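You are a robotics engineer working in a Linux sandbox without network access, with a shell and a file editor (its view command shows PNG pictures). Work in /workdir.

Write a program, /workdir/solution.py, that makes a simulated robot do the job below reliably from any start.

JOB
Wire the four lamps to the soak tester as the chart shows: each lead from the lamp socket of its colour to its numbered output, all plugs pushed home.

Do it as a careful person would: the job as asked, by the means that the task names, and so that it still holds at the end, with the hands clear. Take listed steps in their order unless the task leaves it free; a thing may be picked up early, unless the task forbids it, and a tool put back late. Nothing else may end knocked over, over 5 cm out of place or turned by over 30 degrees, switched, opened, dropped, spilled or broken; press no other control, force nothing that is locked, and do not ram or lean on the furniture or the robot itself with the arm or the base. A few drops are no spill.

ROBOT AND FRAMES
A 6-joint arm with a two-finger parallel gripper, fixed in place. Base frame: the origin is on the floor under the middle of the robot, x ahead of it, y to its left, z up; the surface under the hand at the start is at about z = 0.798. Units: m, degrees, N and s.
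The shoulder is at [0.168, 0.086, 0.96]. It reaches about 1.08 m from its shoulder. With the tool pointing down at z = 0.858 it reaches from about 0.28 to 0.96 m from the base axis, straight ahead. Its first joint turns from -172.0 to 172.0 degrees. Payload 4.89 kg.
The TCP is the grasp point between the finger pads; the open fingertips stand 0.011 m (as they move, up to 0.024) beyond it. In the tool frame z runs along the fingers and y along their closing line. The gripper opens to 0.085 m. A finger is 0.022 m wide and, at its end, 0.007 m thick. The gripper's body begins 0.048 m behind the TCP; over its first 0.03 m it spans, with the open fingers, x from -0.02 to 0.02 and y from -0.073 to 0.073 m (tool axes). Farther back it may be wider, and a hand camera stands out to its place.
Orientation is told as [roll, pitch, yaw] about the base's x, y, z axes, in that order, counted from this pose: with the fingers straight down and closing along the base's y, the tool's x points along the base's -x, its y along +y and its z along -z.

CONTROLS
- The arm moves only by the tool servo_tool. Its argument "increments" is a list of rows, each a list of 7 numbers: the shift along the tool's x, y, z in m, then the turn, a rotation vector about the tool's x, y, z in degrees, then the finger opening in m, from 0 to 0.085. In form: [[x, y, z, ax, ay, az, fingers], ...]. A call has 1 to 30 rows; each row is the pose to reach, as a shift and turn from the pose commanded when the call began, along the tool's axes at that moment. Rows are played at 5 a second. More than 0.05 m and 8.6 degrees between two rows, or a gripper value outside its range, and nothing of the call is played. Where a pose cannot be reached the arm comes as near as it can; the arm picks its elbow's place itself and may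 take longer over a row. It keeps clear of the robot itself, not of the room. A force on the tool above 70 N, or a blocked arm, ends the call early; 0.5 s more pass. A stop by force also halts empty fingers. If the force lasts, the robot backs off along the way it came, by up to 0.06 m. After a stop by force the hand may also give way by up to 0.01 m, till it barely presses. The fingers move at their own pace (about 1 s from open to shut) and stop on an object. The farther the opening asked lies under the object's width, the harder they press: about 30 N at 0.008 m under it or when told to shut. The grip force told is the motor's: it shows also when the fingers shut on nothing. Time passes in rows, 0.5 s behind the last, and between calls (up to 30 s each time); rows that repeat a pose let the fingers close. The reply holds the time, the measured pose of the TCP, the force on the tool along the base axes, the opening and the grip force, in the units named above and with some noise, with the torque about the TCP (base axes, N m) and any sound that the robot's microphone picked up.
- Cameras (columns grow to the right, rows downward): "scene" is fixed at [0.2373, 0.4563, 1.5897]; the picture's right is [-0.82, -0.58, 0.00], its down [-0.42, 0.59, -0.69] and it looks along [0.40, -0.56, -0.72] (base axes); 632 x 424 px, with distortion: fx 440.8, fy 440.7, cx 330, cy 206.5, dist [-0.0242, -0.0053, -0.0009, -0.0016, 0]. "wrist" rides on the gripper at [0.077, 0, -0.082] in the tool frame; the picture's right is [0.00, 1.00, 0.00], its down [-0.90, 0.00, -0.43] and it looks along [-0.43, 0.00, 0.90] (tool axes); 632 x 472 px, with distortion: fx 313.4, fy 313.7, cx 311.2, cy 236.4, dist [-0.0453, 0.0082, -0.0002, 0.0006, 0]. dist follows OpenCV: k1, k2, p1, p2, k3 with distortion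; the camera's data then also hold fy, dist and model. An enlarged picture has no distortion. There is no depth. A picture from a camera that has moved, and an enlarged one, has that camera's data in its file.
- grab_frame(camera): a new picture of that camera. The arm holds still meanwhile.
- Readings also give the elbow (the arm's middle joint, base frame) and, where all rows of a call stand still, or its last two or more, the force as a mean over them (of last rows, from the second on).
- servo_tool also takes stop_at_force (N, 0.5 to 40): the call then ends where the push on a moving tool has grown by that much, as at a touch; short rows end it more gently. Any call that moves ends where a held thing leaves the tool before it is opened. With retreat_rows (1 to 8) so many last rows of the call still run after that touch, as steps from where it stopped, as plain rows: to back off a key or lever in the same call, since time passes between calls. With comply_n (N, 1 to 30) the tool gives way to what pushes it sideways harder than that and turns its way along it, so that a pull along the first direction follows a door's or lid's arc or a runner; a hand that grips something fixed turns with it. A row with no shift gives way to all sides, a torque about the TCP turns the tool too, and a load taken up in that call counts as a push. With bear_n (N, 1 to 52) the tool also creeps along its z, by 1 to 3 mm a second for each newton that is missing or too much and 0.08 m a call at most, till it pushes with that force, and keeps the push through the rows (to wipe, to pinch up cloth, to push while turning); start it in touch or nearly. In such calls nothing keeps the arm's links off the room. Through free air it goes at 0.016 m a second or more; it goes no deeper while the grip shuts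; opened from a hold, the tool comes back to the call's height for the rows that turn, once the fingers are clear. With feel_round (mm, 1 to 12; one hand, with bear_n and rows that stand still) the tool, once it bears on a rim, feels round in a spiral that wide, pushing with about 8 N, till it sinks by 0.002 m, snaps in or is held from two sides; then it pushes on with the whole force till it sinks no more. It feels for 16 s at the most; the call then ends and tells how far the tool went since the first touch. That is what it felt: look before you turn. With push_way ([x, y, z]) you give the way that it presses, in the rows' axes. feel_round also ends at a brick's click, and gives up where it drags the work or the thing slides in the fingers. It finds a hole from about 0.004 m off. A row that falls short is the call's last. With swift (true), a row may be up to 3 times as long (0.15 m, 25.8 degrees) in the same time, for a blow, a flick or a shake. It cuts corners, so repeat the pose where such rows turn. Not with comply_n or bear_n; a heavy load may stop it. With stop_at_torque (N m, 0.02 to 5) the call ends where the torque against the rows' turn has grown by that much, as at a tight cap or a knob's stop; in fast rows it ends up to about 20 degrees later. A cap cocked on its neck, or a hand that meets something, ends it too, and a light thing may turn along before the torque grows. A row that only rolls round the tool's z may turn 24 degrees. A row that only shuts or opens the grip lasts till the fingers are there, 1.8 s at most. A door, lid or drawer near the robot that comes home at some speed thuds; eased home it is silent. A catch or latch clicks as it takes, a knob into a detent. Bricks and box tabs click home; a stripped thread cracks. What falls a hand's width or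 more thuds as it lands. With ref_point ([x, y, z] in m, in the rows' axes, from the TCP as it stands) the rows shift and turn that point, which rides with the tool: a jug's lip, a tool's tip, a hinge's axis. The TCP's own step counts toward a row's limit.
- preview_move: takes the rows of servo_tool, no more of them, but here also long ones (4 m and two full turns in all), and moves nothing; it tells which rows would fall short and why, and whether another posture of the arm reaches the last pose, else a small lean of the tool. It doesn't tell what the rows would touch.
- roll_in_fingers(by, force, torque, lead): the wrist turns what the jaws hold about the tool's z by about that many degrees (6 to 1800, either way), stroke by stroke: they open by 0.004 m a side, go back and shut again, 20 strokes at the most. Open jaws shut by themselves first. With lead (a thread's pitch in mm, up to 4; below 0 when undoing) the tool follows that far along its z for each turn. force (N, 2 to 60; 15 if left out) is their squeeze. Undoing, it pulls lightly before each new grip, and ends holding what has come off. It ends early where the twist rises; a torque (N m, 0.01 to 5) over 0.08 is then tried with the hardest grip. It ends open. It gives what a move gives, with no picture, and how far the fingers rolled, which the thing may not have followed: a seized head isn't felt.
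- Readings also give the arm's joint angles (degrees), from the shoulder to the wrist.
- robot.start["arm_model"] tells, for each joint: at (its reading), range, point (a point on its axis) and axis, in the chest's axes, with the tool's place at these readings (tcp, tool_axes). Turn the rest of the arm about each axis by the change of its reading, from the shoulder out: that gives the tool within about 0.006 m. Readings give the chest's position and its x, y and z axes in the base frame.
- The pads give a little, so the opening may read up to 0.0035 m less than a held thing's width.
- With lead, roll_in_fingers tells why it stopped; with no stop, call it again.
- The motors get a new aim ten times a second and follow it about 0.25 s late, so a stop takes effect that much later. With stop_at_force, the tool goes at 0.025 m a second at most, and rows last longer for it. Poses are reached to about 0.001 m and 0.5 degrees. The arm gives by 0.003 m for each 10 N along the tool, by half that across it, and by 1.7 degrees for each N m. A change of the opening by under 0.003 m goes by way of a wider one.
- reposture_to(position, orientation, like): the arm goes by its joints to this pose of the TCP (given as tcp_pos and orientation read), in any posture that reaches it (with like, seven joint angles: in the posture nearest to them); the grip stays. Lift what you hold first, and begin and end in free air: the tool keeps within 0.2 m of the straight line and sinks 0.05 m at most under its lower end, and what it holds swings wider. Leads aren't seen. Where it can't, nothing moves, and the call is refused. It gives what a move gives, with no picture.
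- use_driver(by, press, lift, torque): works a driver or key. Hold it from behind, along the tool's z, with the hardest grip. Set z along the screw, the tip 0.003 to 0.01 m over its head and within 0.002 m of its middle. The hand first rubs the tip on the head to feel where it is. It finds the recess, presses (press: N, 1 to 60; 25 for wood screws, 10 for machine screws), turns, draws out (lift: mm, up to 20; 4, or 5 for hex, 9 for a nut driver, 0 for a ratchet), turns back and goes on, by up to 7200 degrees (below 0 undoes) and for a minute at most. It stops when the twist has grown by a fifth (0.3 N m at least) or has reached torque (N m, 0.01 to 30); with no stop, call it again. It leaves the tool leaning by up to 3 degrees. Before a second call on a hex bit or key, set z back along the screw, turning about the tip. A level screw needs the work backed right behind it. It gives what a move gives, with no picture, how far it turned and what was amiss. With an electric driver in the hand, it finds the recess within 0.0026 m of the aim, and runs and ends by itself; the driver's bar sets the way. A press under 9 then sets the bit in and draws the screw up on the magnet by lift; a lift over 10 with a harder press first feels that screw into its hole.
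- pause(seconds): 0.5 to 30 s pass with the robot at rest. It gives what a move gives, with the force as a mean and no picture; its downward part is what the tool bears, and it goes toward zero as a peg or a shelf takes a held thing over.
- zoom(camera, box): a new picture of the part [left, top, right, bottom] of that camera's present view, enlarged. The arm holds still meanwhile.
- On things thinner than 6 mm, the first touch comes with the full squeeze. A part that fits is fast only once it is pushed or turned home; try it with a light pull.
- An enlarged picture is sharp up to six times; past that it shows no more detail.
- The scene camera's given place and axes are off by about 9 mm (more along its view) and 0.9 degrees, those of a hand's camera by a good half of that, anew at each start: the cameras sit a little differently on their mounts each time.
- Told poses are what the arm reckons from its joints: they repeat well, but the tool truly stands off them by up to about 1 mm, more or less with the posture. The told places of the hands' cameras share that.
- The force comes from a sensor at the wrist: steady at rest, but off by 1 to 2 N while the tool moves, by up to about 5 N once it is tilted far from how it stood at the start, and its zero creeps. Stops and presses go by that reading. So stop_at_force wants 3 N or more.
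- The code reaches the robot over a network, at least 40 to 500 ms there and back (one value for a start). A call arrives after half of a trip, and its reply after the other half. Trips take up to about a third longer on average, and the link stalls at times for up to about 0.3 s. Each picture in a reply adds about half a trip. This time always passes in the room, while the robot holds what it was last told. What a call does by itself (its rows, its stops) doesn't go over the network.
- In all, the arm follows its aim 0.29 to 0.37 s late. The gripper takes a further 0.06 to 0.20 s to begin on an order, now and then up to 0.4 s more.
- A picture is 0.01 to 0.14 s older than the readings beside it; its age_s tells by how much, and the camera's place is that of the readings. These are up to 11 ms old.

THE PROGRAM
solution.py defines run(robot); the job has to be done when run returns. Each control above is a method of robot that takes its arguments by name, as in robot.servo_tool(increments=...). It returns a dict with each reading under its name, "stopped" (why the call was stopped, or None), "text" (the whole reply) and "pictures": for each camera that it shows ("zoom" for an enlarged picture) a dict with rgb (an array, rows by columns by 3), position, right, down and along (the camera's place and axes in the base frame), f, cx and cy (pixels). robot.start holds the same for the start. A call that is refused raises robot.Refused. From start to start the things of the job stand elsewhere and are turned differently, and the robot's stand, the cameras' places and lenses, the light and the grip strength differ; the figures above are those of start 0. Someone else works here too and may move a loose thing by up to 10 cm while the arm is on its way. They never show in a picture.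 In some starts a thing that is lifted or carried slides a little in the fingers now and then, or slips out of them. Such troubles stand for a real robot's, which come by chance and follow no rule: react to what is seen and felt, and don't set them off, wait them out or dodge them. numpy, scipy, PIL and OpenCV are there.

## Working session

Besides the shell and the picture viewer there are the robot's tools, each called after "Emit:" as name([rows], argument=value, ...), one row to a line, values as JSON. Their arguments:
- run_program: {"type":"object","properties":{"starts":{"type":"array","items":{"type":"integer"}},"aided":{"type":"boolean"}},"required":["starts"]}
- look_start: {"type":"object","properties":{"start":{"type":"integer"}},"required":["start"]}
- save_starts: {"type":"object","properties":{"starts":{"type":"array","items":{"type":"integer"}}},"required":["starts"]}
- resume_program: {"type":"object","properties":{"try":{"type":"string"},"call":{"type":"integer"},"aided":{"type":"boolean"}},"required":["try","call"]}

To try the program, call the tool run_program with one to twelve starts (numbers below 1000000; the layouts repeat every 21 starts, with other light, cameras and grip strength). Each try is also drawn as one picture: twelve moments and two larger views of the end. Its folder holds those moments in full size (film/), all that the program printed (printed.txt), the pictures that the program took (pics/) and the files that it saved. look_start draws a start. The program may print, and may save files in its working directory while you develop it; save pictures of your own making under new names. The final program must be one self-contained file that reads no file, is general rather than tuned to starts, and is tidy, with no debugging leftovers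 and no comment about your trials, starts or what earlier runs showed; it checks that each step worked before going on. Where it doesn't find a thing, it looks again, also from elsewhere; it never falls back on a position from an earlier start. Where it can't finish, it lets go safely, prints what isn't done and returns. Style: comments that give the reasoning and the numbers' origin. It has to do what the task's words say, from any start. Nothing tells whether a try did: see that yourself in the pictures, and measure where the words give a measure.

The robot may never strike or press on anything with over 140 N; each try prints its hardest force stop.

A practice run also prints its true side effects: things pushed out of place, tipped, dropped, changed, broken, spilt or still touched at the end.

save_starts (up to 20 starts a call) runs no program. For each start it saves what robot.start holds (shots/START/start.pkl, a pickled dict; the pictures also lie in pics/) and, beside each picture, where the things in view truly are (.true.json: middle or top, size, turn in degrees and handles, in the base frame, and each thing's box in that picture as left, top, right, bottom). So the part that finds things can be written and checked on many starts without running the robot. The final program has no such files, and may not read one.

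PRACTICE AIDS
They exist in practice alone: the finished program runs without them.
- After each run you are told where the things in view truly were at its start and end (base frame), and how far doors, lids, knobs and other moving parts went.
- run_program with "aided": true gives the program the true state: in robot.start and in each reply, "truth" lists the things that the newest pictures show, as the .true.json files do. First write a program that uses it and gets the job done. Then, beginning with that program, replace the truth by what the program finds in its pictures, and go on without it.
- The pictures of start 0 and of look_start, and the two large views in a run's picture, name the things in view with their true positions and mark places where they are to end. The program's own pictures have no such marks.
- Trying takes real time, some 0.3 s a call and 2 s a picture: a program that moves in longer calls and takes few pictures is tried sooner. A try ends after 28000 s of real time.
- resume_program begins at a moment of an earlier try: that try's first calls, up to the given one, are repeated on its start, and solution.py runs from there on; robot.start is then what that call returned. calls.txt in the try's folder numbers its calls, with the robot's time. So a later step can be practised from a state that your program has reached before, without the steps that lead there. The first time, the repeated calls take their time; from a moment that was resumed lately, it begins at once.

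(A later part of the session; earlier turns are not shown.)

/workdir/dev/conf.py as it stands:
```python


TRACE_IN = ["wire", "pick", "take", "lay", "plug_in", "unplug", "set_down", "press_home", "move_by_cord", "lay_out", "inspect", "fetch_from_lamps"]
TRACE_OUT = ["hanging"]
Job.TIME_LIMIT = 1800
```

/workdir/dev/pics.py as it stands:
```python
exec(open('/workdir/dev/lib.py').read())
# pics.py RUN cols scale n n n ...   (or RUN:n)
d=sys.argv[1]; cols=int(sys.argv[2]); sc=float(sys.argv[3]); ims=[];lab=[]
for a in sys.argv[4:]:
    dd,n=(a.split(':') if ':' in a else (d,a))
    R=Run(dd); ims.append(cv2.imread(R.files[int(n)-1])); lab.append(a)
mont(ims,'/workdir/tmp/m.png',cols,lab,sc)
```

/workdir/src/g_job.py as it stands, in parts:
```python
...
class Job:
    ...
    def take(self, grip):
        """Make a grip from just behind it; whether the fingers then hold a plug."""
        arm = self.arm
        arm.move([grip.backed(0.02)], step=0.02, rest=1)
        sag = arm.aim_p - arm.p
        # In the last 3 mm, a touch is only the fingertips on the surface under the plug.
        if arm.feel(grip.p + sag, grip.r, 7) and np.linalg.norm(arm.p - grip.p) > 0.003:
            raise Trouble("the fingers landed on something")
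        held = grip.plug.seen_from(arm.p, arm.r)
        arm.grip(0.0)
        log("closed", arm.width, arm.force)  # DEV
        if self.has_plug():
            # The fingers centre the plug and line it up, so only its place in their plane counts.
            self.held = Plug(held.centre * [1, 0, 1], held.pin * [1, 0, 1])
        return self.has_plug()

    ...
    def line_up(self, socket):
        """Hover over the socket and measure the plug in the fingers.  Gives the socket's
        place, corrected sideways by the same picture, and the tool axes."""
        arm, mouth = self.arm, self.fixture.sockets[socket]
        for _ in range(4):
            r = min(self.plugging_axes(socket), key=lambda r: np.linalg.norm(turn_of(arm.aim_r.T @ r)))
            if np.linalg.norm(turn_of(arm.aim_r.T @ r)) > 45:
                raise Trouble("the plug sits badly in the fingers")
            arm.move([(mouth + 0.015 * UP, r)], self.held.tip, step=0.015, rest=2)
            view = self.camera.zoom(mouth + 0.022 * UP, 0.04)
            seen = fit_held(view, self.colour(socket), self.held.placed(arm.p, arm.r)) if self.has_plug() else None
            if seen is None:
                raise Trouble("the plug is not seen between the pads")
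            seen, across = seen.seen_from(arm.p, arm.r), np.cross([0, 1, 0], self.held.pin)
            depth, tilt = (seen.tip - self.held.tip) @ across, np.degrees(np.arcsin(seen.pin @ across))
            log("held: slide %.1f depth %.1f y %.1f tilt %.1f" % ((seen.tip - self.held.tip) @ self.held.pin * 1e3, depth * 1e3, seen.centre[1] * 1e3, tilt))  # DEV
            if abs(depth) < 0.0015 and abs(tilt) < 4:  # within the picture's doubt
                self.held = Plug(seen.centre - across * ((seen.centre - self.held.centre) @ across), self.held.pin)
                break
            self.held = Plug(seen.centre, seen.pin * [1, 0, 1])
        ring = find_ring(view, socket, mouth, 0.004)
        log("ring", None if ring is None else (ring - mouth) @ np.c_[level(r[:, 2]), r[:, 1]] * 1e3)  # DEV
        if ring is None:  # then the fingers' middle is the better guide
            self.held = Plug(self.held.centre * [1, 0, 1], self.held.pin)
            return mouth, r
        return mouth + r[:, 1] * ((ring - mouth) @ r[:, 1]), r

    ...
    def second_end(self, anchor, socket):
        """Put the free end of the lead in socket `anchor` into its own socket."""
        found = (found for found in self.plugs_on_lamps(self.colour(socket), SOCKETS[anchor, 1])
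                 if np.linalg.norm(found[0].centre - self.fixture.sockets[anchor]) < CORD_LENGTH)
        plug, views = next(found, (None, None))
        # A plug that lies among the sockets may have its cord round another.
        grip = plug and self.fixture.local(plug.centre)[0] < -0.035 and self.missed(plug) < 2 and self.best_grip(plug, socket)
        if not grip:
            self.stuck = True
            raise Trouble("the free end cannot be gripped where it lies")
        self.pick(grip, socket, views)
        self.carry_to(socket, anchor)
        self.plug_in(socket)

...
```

View /workdir/tmp/m.png

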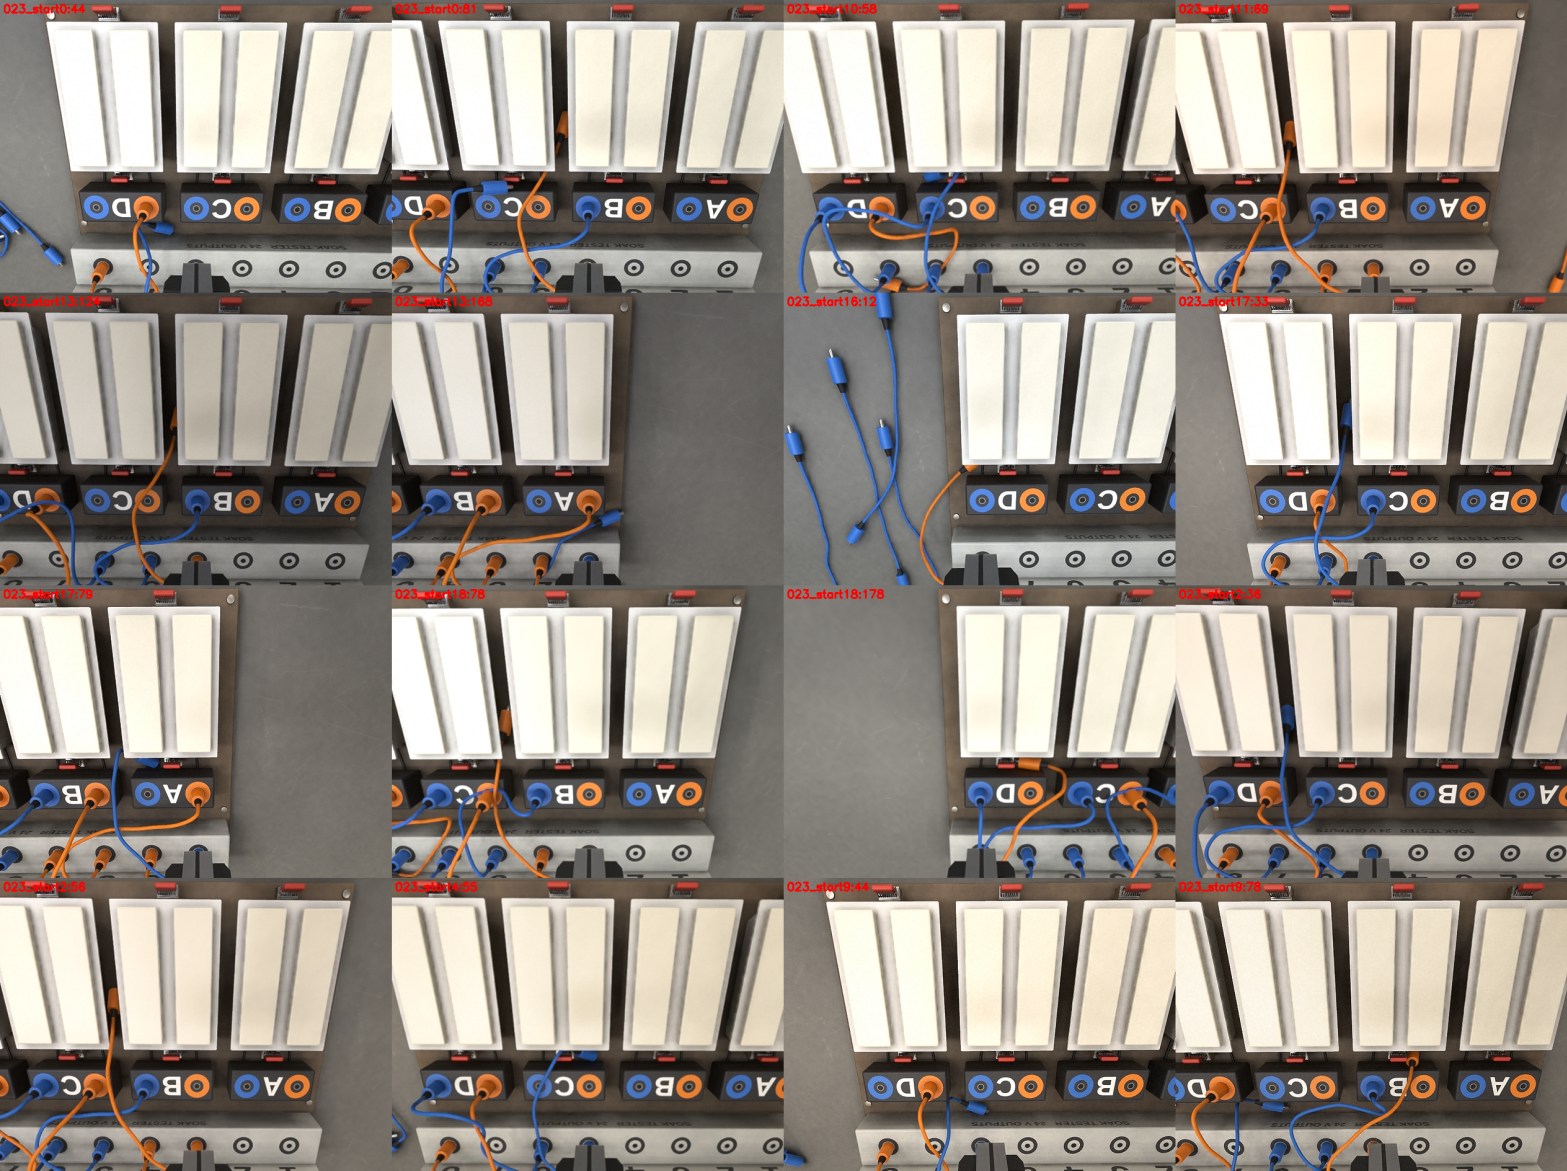

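```bash
cd /workdir && for s in 2 3 10 16 17 18 4; do echo "== $s"; grep -E "PRINT|pop|> wire|> inspect|> press|> set_down|> move_by" runs/023_start$s/log.txt | grep -v "Not done" | sed -E 's/ c[0-9]+ p/ p/; s/PRINT //; s/the free end cannot be gripped where it lies/NOGRIP/; s/the plug is not seen between the pads/UNSEEN/; s/the fingers landed on something/LANDED/; s/SOUND heard: //; s/Output [0-9]: //; s/> wire /W/' | cut -c1-70 | tr '\n' ' ' | sed -E 's/\[[0-9]+s p[0-9]+\] (W|pop)/\1/g' | cut -c1-1100; echo; done
```

```text
== 2
W15 W14 W13 W12 [348s p37] NOGRIP. pop W11 W10 [586s p59] NOGRIP. pop W9 W8 [827s p81] NOGRIP. pop [916s p88] > inspect [950s p100] All eight leads are plugged in as the chart shows. 

== 3
W15 W14 [173s p18] > press_home 14 W13 W12 W11 W10 [527s p52] LANDED. [587s p56] > press_home 10 W9 W8 [838s p78] > inspect [894s p97] > press_home 14 [915s p97] All eight leads are plugged in as the chart shows. 

== 10
W15 [80s p11] > press_home 15 W14 [180s p21] UNSEEN. [250s p25] the plug sits badly in the fingers. pop [324s p31] UNSEEN. [351s p31] > inspect [375s p37] > press_home 15 [383s p37] A plug that is not seen to be home: the fingers found no pl W13 [551s p49] > press_home 13 W12 [672s p60] NOGRIP. pop W11 W10 [959s p83] > press_home 0 W9 W8 [1168s p100] > inspect [1226s p119] > press_home 2 [1243s p119] > press_home 13 W15 [1267s p121] NOGRIP. pop pop [1326s p124] > press_home 15 [1341s p124] > inspect [1404s p144] > press_home 2 [1421s p144] > press_home 13 pop [1478s p148] > inspect [1552s p172] > press_home 6 [1570s p172] > press_home 7 [1585s p172] > press_home 13 [1602s p172] > inspect [1667s p193] > press_home 2 [1684s p193] > press_home 13 [1703s p193] All eight leads are plugged in as the chart shows. 

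== 16
W15 [75s p12] NOGRIP. pop [130s p15] NOGRIP. pop [192s p20] NOGRIP. pop W14 [323s p30] the plug sits badly in the fingers. [388s p35] the plug sits badly in the fingers. [454s p39] UNSEEN. [526s p43] the plug sits badly in the fingers. [599s p47] the plug sits badly in the fingers. [630s p49] there is no room for the fingers at the blue plug. W13 [646s p51] there is no room for the fingers at the blue plug. [666s p53] LANDED. W12 [818s p67] NOGRIP. pop [878s p72] NOGRIP. pop [936s p76] NOGRIP. pop W11 [1079s p88] NOGRIP. pop [1138s p92] NOGRIP. pop W10 W9 W8 [1417s p117] LANDED. [1437s p119] LANDED. [1501s p124] NOGRIP. pop [1556s p128] NOGRIP. pop [1643s p134] > inspect W14 [1669s p143] > move_by_cord blue [[ 0.052 -0.717  0.739] [-0.033 -0.80 [1711s p155] no loose blue lead can be had. [1730s p160] > move_by_cord blue [[ 0.313 -0.3    0.806] [ 0.144 -0.47 [1767s p170] > move_by_cord blue [[ 0.052 -0.717  0.739] [-0.033 -0.80 [1809s p182] no loose blue lead can be had. [1813s p182] > inspect 

== 17
W15 W14 [185s p20] > press_home 14 [212s p20] the plug does not snap home. W13 [401s p34] NOGRIP. pop W12 W11 W10 W9 W8 [959s p80] NOGRIP. pop [1054s p86] > inspect [1092s p97] All eight leads are plugged in as the chart shows. 

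== 18
W15 W14 [149s p19] the plug sits badly in the fingers. pop [173s p19] > inspect [195s p25] > press_home 15 [202s p25] A plug that is not seen to be home: the fingers found no pl [268s p33] NOGRIP. pop W13 [367s p41] LANDED. W12 [514s p55] > press_home 12 W11 [652s p68] > press_home 4 [674s p68] the plug does not snap home. [675s p68] > set_down 0.03 W10 [780s p79] NOGRIP. pop W9 W8 [1047s p104] > inspect [1106s p128] > press_home 1 [1122s p128] > press_home 4 [1136s p128] > press_home 6 [1150s p128] > press_home 9 [1165s p128] > press_home 10 W15 [1186s p130] NOGRIP. pop [1252s p135] the orange plug is not where it was. [1259s p136] NOGRIP. pop [1317s p140] NOGRIP. pop [1379s p144] NOGRIP. pop [1440s p148] NOGRIP. pop [1502s p152] NOGRIP. pop [1565s p157] NOGRIP. [1570s p157] > inspect [1615s p173] > press_home 4 W15 [1637s p175] NOGRIP. pop [1703s p181] NOGRIP. pop [1765s p185] NOGRIP. pop [1819s p187] > inspect [1867s p205] > press_home 4 

== 4
W15 W14 [166s p18] UNSEEN. [237s p22] UNSEEN. [308s p26] UNSEEN. [378s p30] UNSEEN. [451s p34] UNSEEN. [501s p37] there is no room for the fingers at the blue plug. W13 [528s p40] LANDED. [600s p46] > press_home 13 W12 [731s p58] NOGRIP. pop [792s p61] NOGRIP. pop [860s p65] NOGRIP. pop [926s p69] NOGRIP. pop W11 [1090s p80] > press_home 11 W10 [1240s p90] the pin does not find the socket. [1350s p98] the fingers shut to 6.8 mm, which is no plug. W9 W8 [1515s p113] LANDED. [1645s p124] > inspect [1708s p143] > press_home 0 [1726s p143] > press_home 1 [1742s p143] > press_home 9 [1760s p143] > press_home 11 [1777s p143] > press_home 13 W14 [1838s p147] UNSEEN. [1865s p147] > inspect [1929s p165] > press_home 0 [1947s p165] > press_home 8 
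```

```bash
cd /workdir && awk '{t=substr($1,2)+0; if (t>=1340) print}' runs/023_start10/log.txt | grep -vE "inspect -?[0-9]+ [0-9]+ .* set\(\)|Not done" | sed -E 's/ +/ /g; s/\[ /[/g' | cut -c1-120 | head -70; ls runs/023_start10/film | tail -3
```

```text
[1341s c751 p124] > inspect
[1345s c754 p125] inspect 0 45 0.18 {0, 9}
[1348s c757 p126] inspect 0 45 0.06 {2}
[1351s c760 p127] inspect 0 45 -0.06 {5, 4, 13}
[1354s c763 p128] inspect 0 45 -0.18 {15}
[1358s c766 p129] inspect -30 40 0.18 {0, 9}
[1360s c769 p130] inspect -30 40 0.06 {2}
[1363s c772 p131] inspect -30 40 -0.06 {4, 13}
[1370s c778 p133] inspect 30 40 0.18 {0, 9}
[1372s c781 p134] inspect 30 40 0.06 {2}
[1375s c784 p135] inspect 30 40 -0.06 {4, 13}
[1378s c787 p136] inspect 0 28 0.18 {0, 9}
[1381s c790 p137] inspect 0 28 0.06 {2}
[1384s c793 p138] inspect 0 28 -0.06 {4, 13}
[1388s c796 p139] inspect -60 45 0.18 {0, 9}
[1390s c799 p140] inspect -60 45 0.06 {2}
[1393s c802 p141] inspect -60 45 -0.06 {4, 13}
[1401s c808 p143] inspect 60 45 0.06 {2}
[1404s c811 p144] inspect 60 45 -0.06 {13}
[1404s c811 p144] > press_home 2
[1408s c813 p144] > take Grip(c=[-0. 0.09 0.017] pin=[0. 0. -1.] cost=0.0 held=[-3.129 -0. 22.501] 40)
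[1413s c816 p144] closed 0.0148 [-1.07 -0.91 -0.56]
[1415s c817 p144] push 18.0 [0.461 0.037 -6.132] [-2.34 -7.37 23.29]
[1417s c818 p144] push 7.1 [0.423 -0.125 -6.1 ] [2.22 -5.02 -0.69]
[1421s c821 p144] > press_home 13
[1424s c823 p144] > take Grip(c=[0.08 -0.09 0.022] pin=[0. 0. -1.] cost=0.0 held=[-3.129 0. 22.501] 40)
[1428s c825 p144] SOUND heard: pop
[1429s c826 p144] closed 0.0148 [-4.77 -0.83 1.17]
[1431s c827 p144] push 18.0 [-0.12 1.655 -8.893] [-3.96 -1.95 16.39]
[1433s c828 p144] push 9.9 [-1.062 1.877 -8.728] [-4.48 -1.84 0.43]
[1441s c834 p145] top ['TRUE c=[-0.066 -0.121 0.015] yaw=70 tilt=88']
[1446s c837 p146] side Plug(c=[-0.066 -0.121 0.015] pin=[-0.338 -0.936 -0.095] s=0.75)
[1446s c837 p146] > pick Grip(c=[-0.066 -0.121 0.015] pin=[-0.338 -0.936 -0.095] cost=0.0 held=[-3.129 0. 22.501] 40) 6 
[1454s c841 p147] pick sees Plug(c=[-0.066 -0.121 0.015] pin=[-0.369 -0.928 -0.048] s=0.70) ['TRUE c=[-0.066 -0.121 0.01
[1454s c841 p147] > take Grip(c=[-0.066 -0.121 0.015] pin=[-0.369 -0.928 -0.048] cost=0.0 held=[-3.129 -0. 22.501] 40)
[1460s c844 p147] closed 0.0148 [1.33 -1.98 1.18]
[1465s c846 p147] > plug_in 6
[1466s c848 p148] held: slide 0.2 depth 0.3 y 0.4 tilt 1.1
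[1466s c848 p148] ring [-0.449 -0.126]
[1470s c850 p148] push 4.5 [0.884 0.728 -2.082] [0. -3.53 2.48]
[1472s c851 p148] push 7.0 [0.732 0.334 -3.021] [1.57 -2.22 4.24]
[1474s c852 p148] SOUND heard: snap
[1474s c852 p148] push 15.5 [0.576 0.437 -9.23 ] [-1.64 -4.25 10.91]
[1475s c853 p148] push 10.2 [0.601 0.445 -9.282] [1.04 -4.16 -0.67]
[1478s c856 p148] > inspect
[1482s c859 p149] inspect 0 45 0.18 {0, 9}
[1485s c862 p150] inspect 0 45 0.06 {2}
[1487s c865 p151] inspect 0 45 -0.06 {4, 13}
[1490s c868 p152] inspect 0 45 -0.18 {7, 6, 15}
[1494s c871 p153] inspect -30 40 0.18 {0, 9}
[1497s c874 p154] inspect -30 40 0.06 {2}
[1500s c877 p155] inspect -30 40 -0.06 {4, 13}
[1502s c880 p156] inspect -30 40 -0.18 {7, 6, 15}
[1506s c883 p157] inspect 30 40 0.18 {0, 9}
[1509s c886 p158] inspect 30 40 0.06 {2}
[1512s c889 p159] inspect 30 40 -0.06 {4, 13}
[1514s c892 p160] inspect 30 40 -0.18 {6, 7}
[1518s c895 p161] inspect 0 28 0.18 {0, 9}
[1521s c898 p162] inspect 0 28 0.06 {2}
[1524s c901 p163] inspect 0 28 -0.06 {4, 13}
[1527s c904 p164] inspect 0 28 -0.18 {6, 7}
[1530s c907 p165] inspect -60 45 0.18 {0, 9}
[1533s c910 p166] inspect -60 45 0.06 {2}
[1536s c913 p167] inspect -60 45 -0.06 {4, 13}
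[1539s c916 p168] inspect -60 45 -0.18 {6, 7}
[1549s c925 p171] inspect 60 45 -0.06 {13}
[1552s c928 p172] inspect 60 45 -0.18 {6, 7}
[1552s c928 p172] > press_home 6
[1557s c930 p172] > take Grip(c=[0. -0.15 0.017] pin=[0. 0. -1.] cost=0.0 held=[-3.129 -0. 22.501] 40)
[1562s c933 p172] closed 0.0148 [-1.2 -1.68 -0.75]
09_1175s.png
10_1452s.png
11_1703s.png
```

```bash
cd /workdir && python3 dev/pics.py 023_start10 4 0.62 128 145 150 151 152 160 175 176; awk '{t=substr($1,2)+0; if (t>=1552 && t<=1603) print}' runs/023_start10/log.txt | grep -E "push|closed|SOUND|press" | sed -E 's/ +/ /g; s/\[ /[/g' | cut -c1-100
```

```text
[1552s c928 p172] > press_home 6
[1562s c933 p172] closed 0.0148 [-1.2 -1.68 -0.75]
[1564s c934 p172] push 18.0 [0.161 -0.243 -6.449] [-1.37 -5.63 22.98]
[1566s c935 p172] push 7.4 [0.062 -0.226 -6.313] [1.27 -6.33 -0.69]
[1570s c938 p172] > press_home 7
[1578s c943 p172] closed 0.0148 [-1.89 -2.22 0.06]
[1580s c944 p172] push 18.0 [0.539 -0.109 -7.166] [-1.63 -5.17 21.57]
[1582s c945 p172] push 8.2 [0.349 -0.02 -7.041] [1.99 -3.44 -0.8 ]
[1585s c948 p172] > press_home 13
[1594s c953 p172] closed 0.0144 [-3.98 0.37 2.11]
[1596s c954 p172] push 18.0 [1.184 2.2 -4.476] [-2.72 -1.08 22.72]
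[1598s c955 p172] push 5.5 [-0.843 2.571 -4.124] [-3.54 -1.49 -0.87]
```

View /workdir/tmp/m.png

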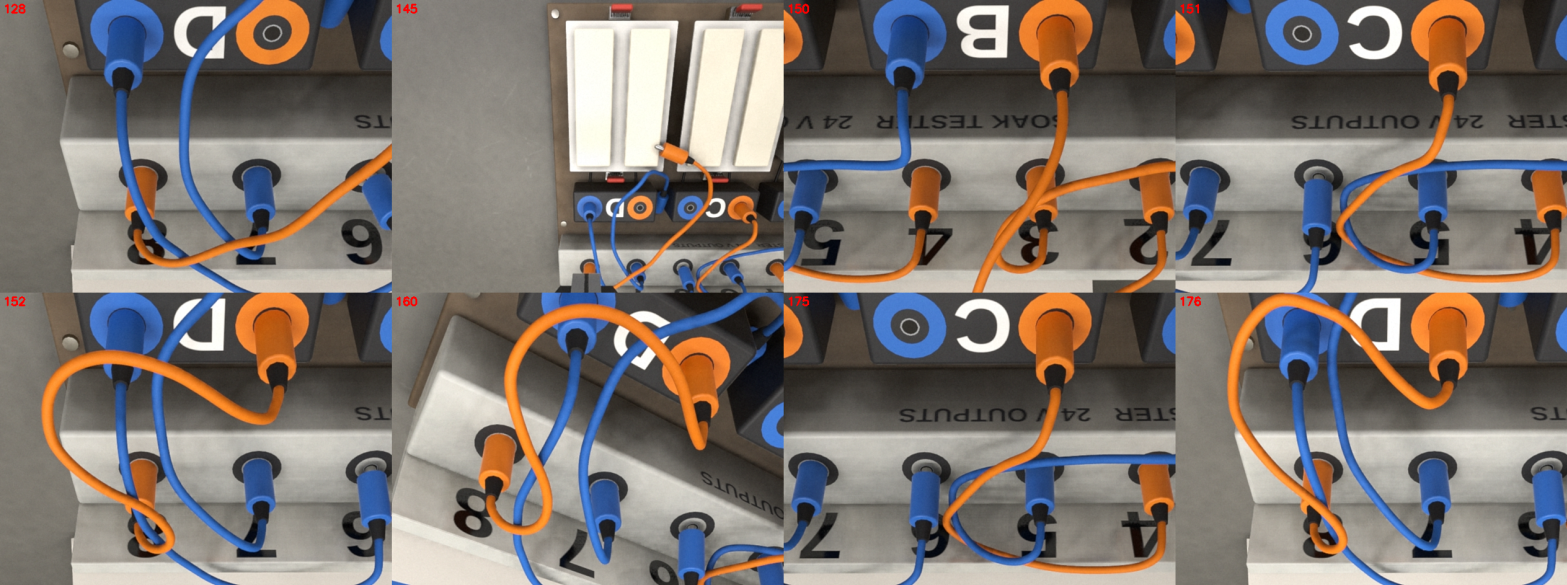

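```bash
cd /workdir && for s in 0 2 3 4 5 9 10 11 13 16 17 18; do echo -n "$s: $(tail -1 runs/023_start$s/log.txt | cut -c1-40) $(stat -c %y runs/023_start$s/log.txt | cut -c12-19); "; done; echo; for x in "3 150 200" "17 165 235" "10 525 575" "10 62 100" "18 635 690"; do set -- $x; echo "== $1"; awk -v a=$2 -v b=$3 '{t=substr($1,2)+0; if (t>=a && t<=b) print}' runs/023_start$1/log.txt | grep -E "push|closed|SOUND|press|held:|ring|plug_in|PRINT|unplug" | sed -E 's/ +/ /g; s/\[ /[/g; s/^\[[0-9]+s c[0-9]+ (p[0-9]+)\]/\1/; s/(\.[0-9])[0-9]+/\1/g' | cut -c1-70 | tr '\n' '|'; echo; done
```

```text
0: [1909s c1020 p152] END real 3028 22:41:03; 2: [950s c578 p100] END real 1599 22:17:08; 3: [915s c541 p97] END real 1623 22:15:46; 4: [1968s c1033 p165] END real 3119 22:41:35; 5: [1877s c1020 p173] END real 3014 22:40:45; 9: [1869s c918 p136] END real 3046 22:39:36; 10: [1703s c1043 p193] END real 2829 22:36:50; 11: [1937s c975 p186] END real 3013 22:39:02; 13: [1890s c1003 p186] END real 4260 22:59:51; 16: [1828s c1094 p187] END real 2932 22:39:26; 17: [1092s c589 p97] END real 1792 22:19:30; 18: [1884s c1227 p205] END real 3150 22:42:08; 
== 3
p17 > plug_in 14|p18 held: slide -0.3 depth 0.5 y 0.6 tilt 1.5|p18 ring [1.2 -0.0]|p18 push 4.5 [-0.4 0.0 -2.6] [0.6 -0.6 4.4]|p18 push 7.0 [-0.5 -0.1 -3.7] [0.3 -0.7 6.7]|p18 push 15.5 [-0.3 0.1 -6.6] [-0.7 0.4 16.8]|p18 SOUND heard: snap|p18 push 20.0 [-0.0 0.1 -8.7] [-1.9 1.1 22.8]|p18 push 9.7 [-0.1 0.4 -7.3] [1.1 -1.3 4.5]|p18 > press_home 14|p18 closed 0.0 [1.4 -0.7 -0.7]|p18 push 18.0 [0.4 0.0 -7.4] [-1.9 0.8 18.7 ]|p18 push 8.5 [0.1 -0.1 -6.9] [1.3 -1.3 2.1 ]|
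== 17
p18 > plug_in 14|p19 held: slide -1.2 depth 3.2 y 0.8 tilt 5.2|p20 held: slide -0.5 depth 0.2 y 1.2 tilt 0.7|p20 ring [0.4 -0.1]|p20 push 4.5 [0.0 -0.1 -2.7] [-1.0 -2.6 3.2 ]|p20 push 7.0 [-0.0 -0.3 -3.9] [-0.6 -1.7 5.9]|p20 push 15.5 [0.0 -0.0 -7.0] [-2.1 -1.0 15.7]|p20 push 20.0 [-0.0 -0.3 -8.1] [-2.5 -1.3 22.6]|p20 push 9.2 [0.0 -0.2 -7.5] [-0.0 -2.0 4.2]|p20 > press_home 14|p20 closed 0.0 [-1.4 -1.5 -0.1]|p20 push 18.0 [0.4 -0.9 -6.7] [-6.3 -1.4 21.9]|p20 push 7.7 [0.3 -1.0 -6.6] [-2.7 -3.0 2.3]|p20 > unplug 14|p20 closed 0.0 [-2.2 -1.8 0.0]|p20 PRINT Output 7: the plug does not snap home.|
== 10
p48 > plug_in 13|p49 held: slide -1.6 depth 0.2 y 0.7 tilt -1.6|p49 ring [0.5 -0.1]|p49 push 4.5 [0.7 1.9 0.9] [-0.3 -0.1 11.8]|p49 push 4.5 [-0.1 -0.4 -3.0] [-4.0 -4.9 4.3]|p49 push 7.0 [-0.2 -0.3 -4.2] [-4.1 -5.3 6.8]|p49 push 15.5 [-0.1 -0.2 -6.8] [-6.1 -6.6 17.6]|p49 push 20.0 [0.1 -0.0 -7.9] [-6.0 -7.5 25.0]|p49 push 8.9 [0.1 -0.0 -7.9] [-3.8 -5.5 3.7]|p49 > press_home 13|p49 closed 0.0 [-0.6 -2.6 0.0]|p49 SOUND heard: snap|p49 push 18.0 [0.7 -0.8 -6.5] [-5.2 -7.8 21.1]|p49 push 7.6 [0.6 -0.8 -5.6] [-1.1 -6.2 3.9]|
== 10
p9 > plug_in 15|p10 held: slide -0.6 depth 1.7 y 0.3 tilt -2.4|p11 held: slide 0.3 depth 0.1 y 0.2 tilt 0.2|p11 ring [-0.7 0.8]|p11 push 4.5 [-0.2 -0.0 -2.1] [-1.0 0.1 4.7]|p11 push 7.0 [-0.4 0.1 -3.5] [0.3 0.2 7.0]|p11 SOUND heard: snap|p11 push 15.5 [-0.6 -0.1 -8.7] [-1.4 -1.6 16.8]|p11 push 9.7 [-0.6 -0.1 -8.7] [0.8 -1.7 3.2]|p11 > press_home 15|p11 closed 0.0 [-0.3 -0.0 0.2]|p11 push 18.0 [-1.0 0.6 -6.4] [-5.6 -2.4 28.1]|p11 push 7.5 [-1.1 0.7 -6.3] [0.8 -1.9 2.4]|
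== 18
p67 > plug_in 4|p68 held: slide -1.3 depth 1.4 y 0.4 tilt -3.9|p68 ring [0.3 -0.1]|p68 push 4.5 [0.5 -0.1 -2.6] [2.5 -0.7 4.2]|p68 push 7.0 [0.5 -0.2 -3.9] [0.3 0.7 5.8]|p68 push 15.5 [0.7 -0.3 -7.0] [0.3 2.2 20.1]|p68 push 20.0 [1.4 -0.1 -9.2] [2.9 1.1 24.8]|p68 push 10.3 [1.3 -0.1 -9.2] [2.9 -1.6 1.7]|p68 > press_home 4|p68 closed 0.0 [-0.1 -0.0 -0.6]|p68 push 18.0 [1.4 -0.4 -10.4] [1.4 0.0 17.8]|p68 push 11.4 [1.1 -0.4 -10.5] [3.0 -1.8 1.0]|p68 > unplug 4|p68 closed 0.0 [0.0 -0.1 -0.9]|p68 PRINT Output 4: the plug does not snap home.|
```

```bash
cd /workdir && python3 dev/pics.py x 4 0.62 023_start18:68 023_start17:20 023_start3:18 023_start10:49 $(grep -H "landed on" runs/023_start*/log.txt | sed -E 's/runs\/([^/]*)\/log.txt:\[[0-9]+s c[0-9]+ p([0-9]+)\].*/\1:\2/' | head -16 | tr '\n' ' ')
```

```text
(no output)
```

View /workdir/tmp/m.png

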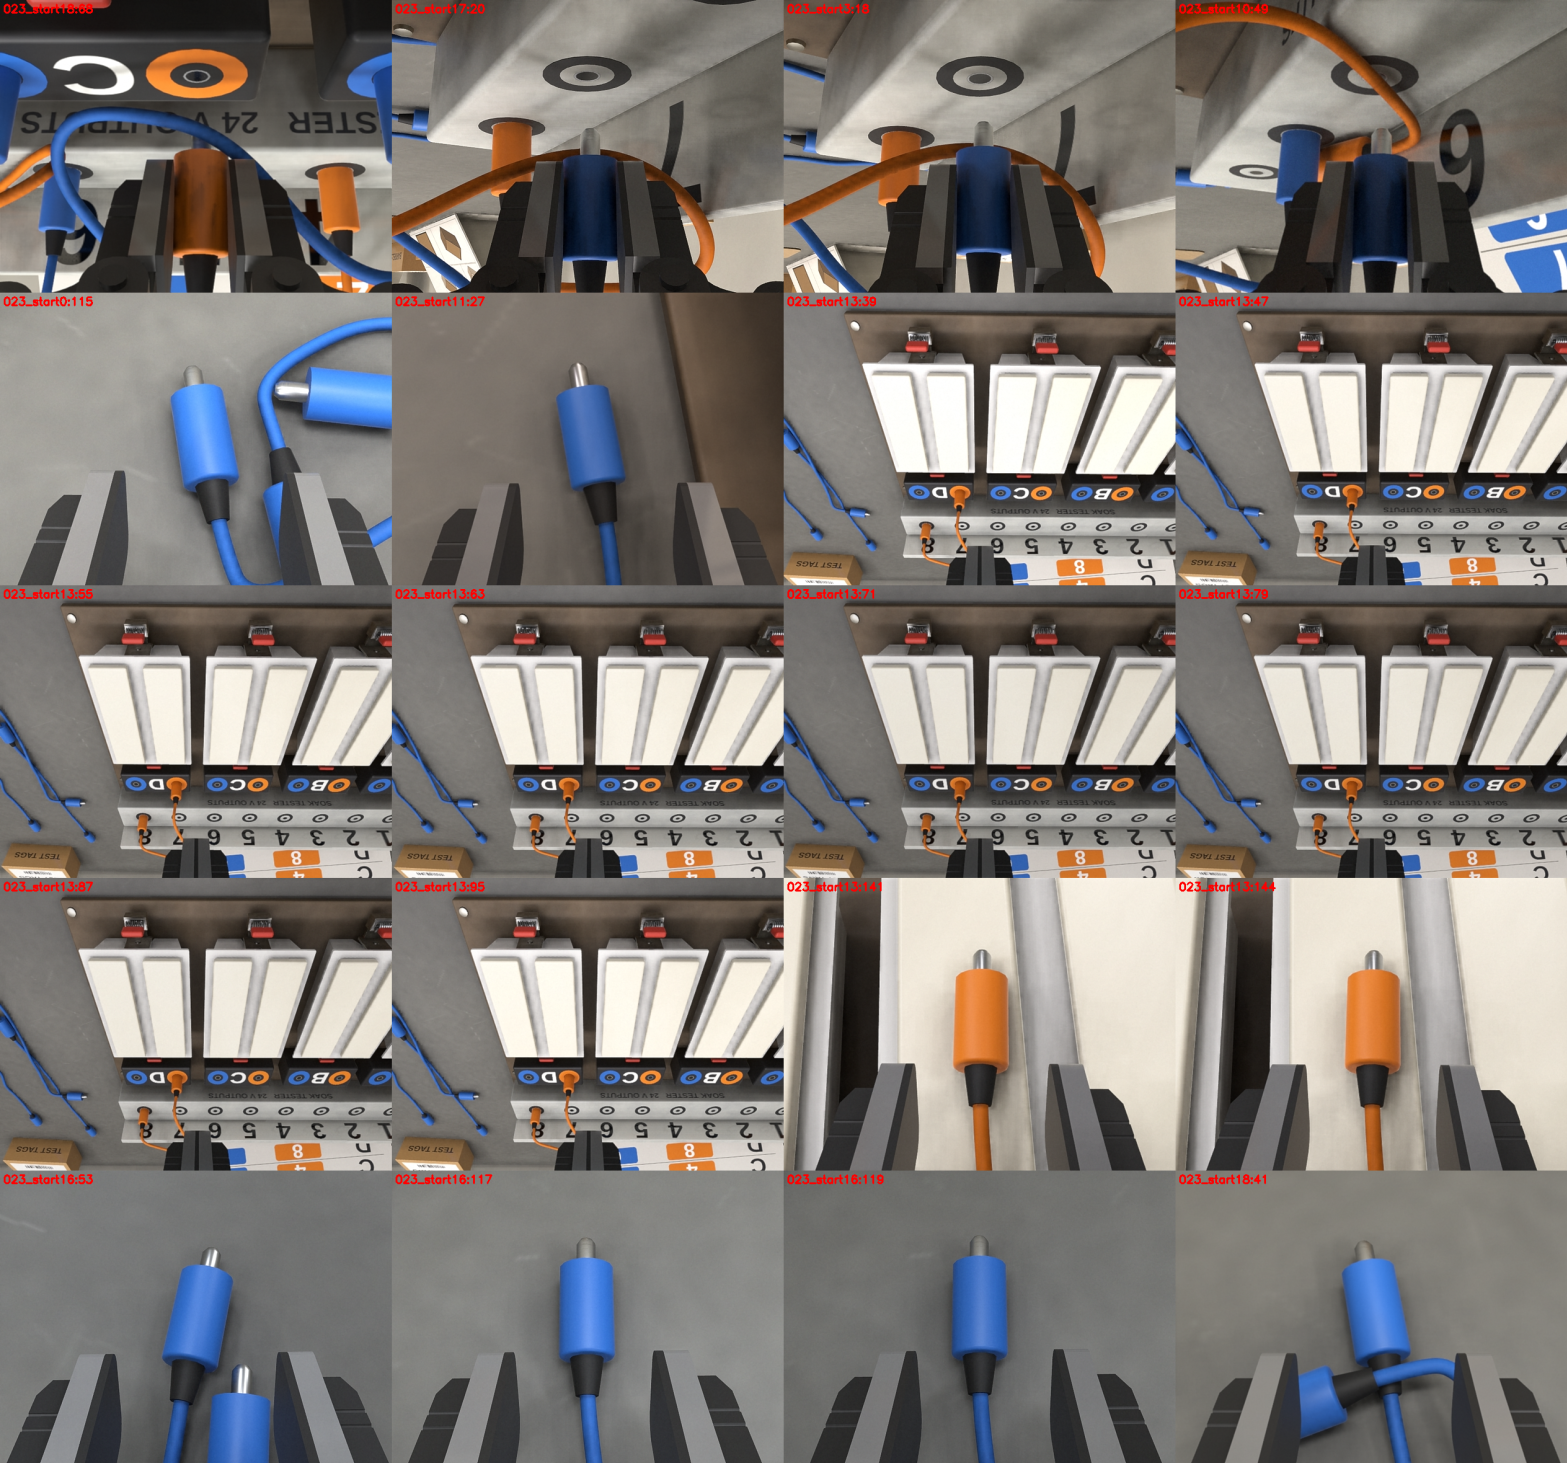

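```bash
cd /workdir; ls; wc -l src/*.py; cat dev/build.sh; cat src/a_head.py
```

```text
dev
pics
runs
shots
solution.py
src
start0
tmp
   83 src/a_head.py
  222 src/b_arm.py
  276 src/c_view.py
  271 src/d_plug.py
   72 src/e_chart.py
  180 src/f_plan.py
  660 src/g_job.py
 1764 total
#!/bin/bash
cd /workdir
if [ "$1" = clean ]; then cat src/*.py | grep -v '# DEV$' > solution.py; else cat src/*.py dev/conf.py $1 dev/debug.py > solution.py; fi
python3 -c "compile(open('solution.py').read(),'s','exec')" && wc -l solution.py
"""Wire four lamps to the soak tester as the chart shows."""

import functools
import itertools
import re
from collections import Counter

import cv2
import numpy as np
from scipy.ndimage import gaussian_filter1d, label, map_coordinates
from scipy.optimize import least_squares, linear_sum_assignment
from scipy.signal import convolve
from scipy.spatial.transform import Rotation

UP = np.array([0.0, 0.0, 1.0])
TOOL_DOWN = np.diag([-1.0, 1.0, -1.0])  # tool axes at orientation [0, 0, 0]

# The plug, measured in enlarged pictures: a coloured cylinder with the pin at
# its front and a black sleeve at its back.  Its "centre" is the cylinder's.
PLUG_R, PLUG_HALF, PIN = 0.0075, 0.013, 0.010
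CORD_R, CORD_LENGTH = 0.002, 0.255

# The fixture, triangulated from hand-camera pictures.  Its frame has the origin
# amid the row of lamp sockets, in their face; x runs to the tester, y along the
# row towards lamp A and output 1.  Where it stands is found anew in every run.
PITCH = 0.06
COLUMN_Y = 0.21 - PITCH * np.arange(8)
SOCKETS = np.array([[0.0, y, 0.0] for y in COLUMN_Y]
                   + [[0.08, y, 0.0048] for y in COLUMN_Y])
RING_R = [0.0149] * 8 + [0.0125] * 8
TABLE_Z, RIM_Z, STRIP_Z = -0.0561, 0.003, 0.011
LAMP_Y = (0.18, 0.06, -0.06, -0.18)
STRIP_Y = [y + side for y in LAMP_Y for side in (0.025, -0.025)]
# Its solid parts as boxes: x from, to; y from, to; top.
SOLIDS = np.array(
    [[-2.0, 2.0, -2.0, 2.0, TABLE_Z],                                # table
     [-0.215, 0.115, -0.252, 0.252, -0.045],                         # base board
     [0.055, 0.110, -0.247, 0.247, 0.0048],                          # tester
     [0.108, 0.116, -0.247, 0.247, 0.047]]                           # its number plate
    + [[-0.185, -0.045, y - 0.0515, y + 0.0515, RIM_Z] for y in LAMP_Y]
    + [[-0.180, -0.050, y - 0.0175, y + 0.0175, STRIP_Z] for y in STRIP_Y]
    + [[-0.018, 0.018, y - 0.049, y + 0.049, 0.0] for y in LAMP_Y]   # socket boxes
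    + [[-0.207, -0.022, y - 0.016, y + 0.016, 0.0] for y in LAMP_Y])  # lamp clamps

# The fingertips stand this far beyond the TCP at openings under 0.035 m.
TIP_Z, FINGER_HALF = 0.0237, 0.011


class Trouble(Exception):
    """A step did not work out; the caller looks again and retries."""


# ---------------------------------------------------------------- geometry

def unit(v):
    v = np.asarray(v, float)
    return v / np.linalg.norm(v, axis=-1, keepdims=True)


def turn(rotation_vector):
    """Rotation matrix of a rotation vector in degrees."""
    return Rotation.from_rotvec(np.asarray(rotation_vector, float), degrees=True).as_matrix()


def turn_of(matrix):
    return Rotation.from_matrix(matrix).as_rotvec(degrees=True)


def turn_onto(a, b):
    """The smallest rotation that takes direction a to direction b."""
    axis = np.cross(a, b)
    size = np.linalg.norm(axis)
    return turn(axis / max(size, 1e-12) * np.degrees(np.arctan2(size, a @ b)))


def level(v):
    return unit([v[0], v[1], 0.0])


def segment_distance(points, a, b):
    """Distance of points from the segment a-b."""
    t = np.clip((points - a) @ (b - a) / max((b - a) @ (b - a), 1e-12), 0, 1)
    return np.linalg.norm(points - a - t[..., None] * (b - a), axis=-1)
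```

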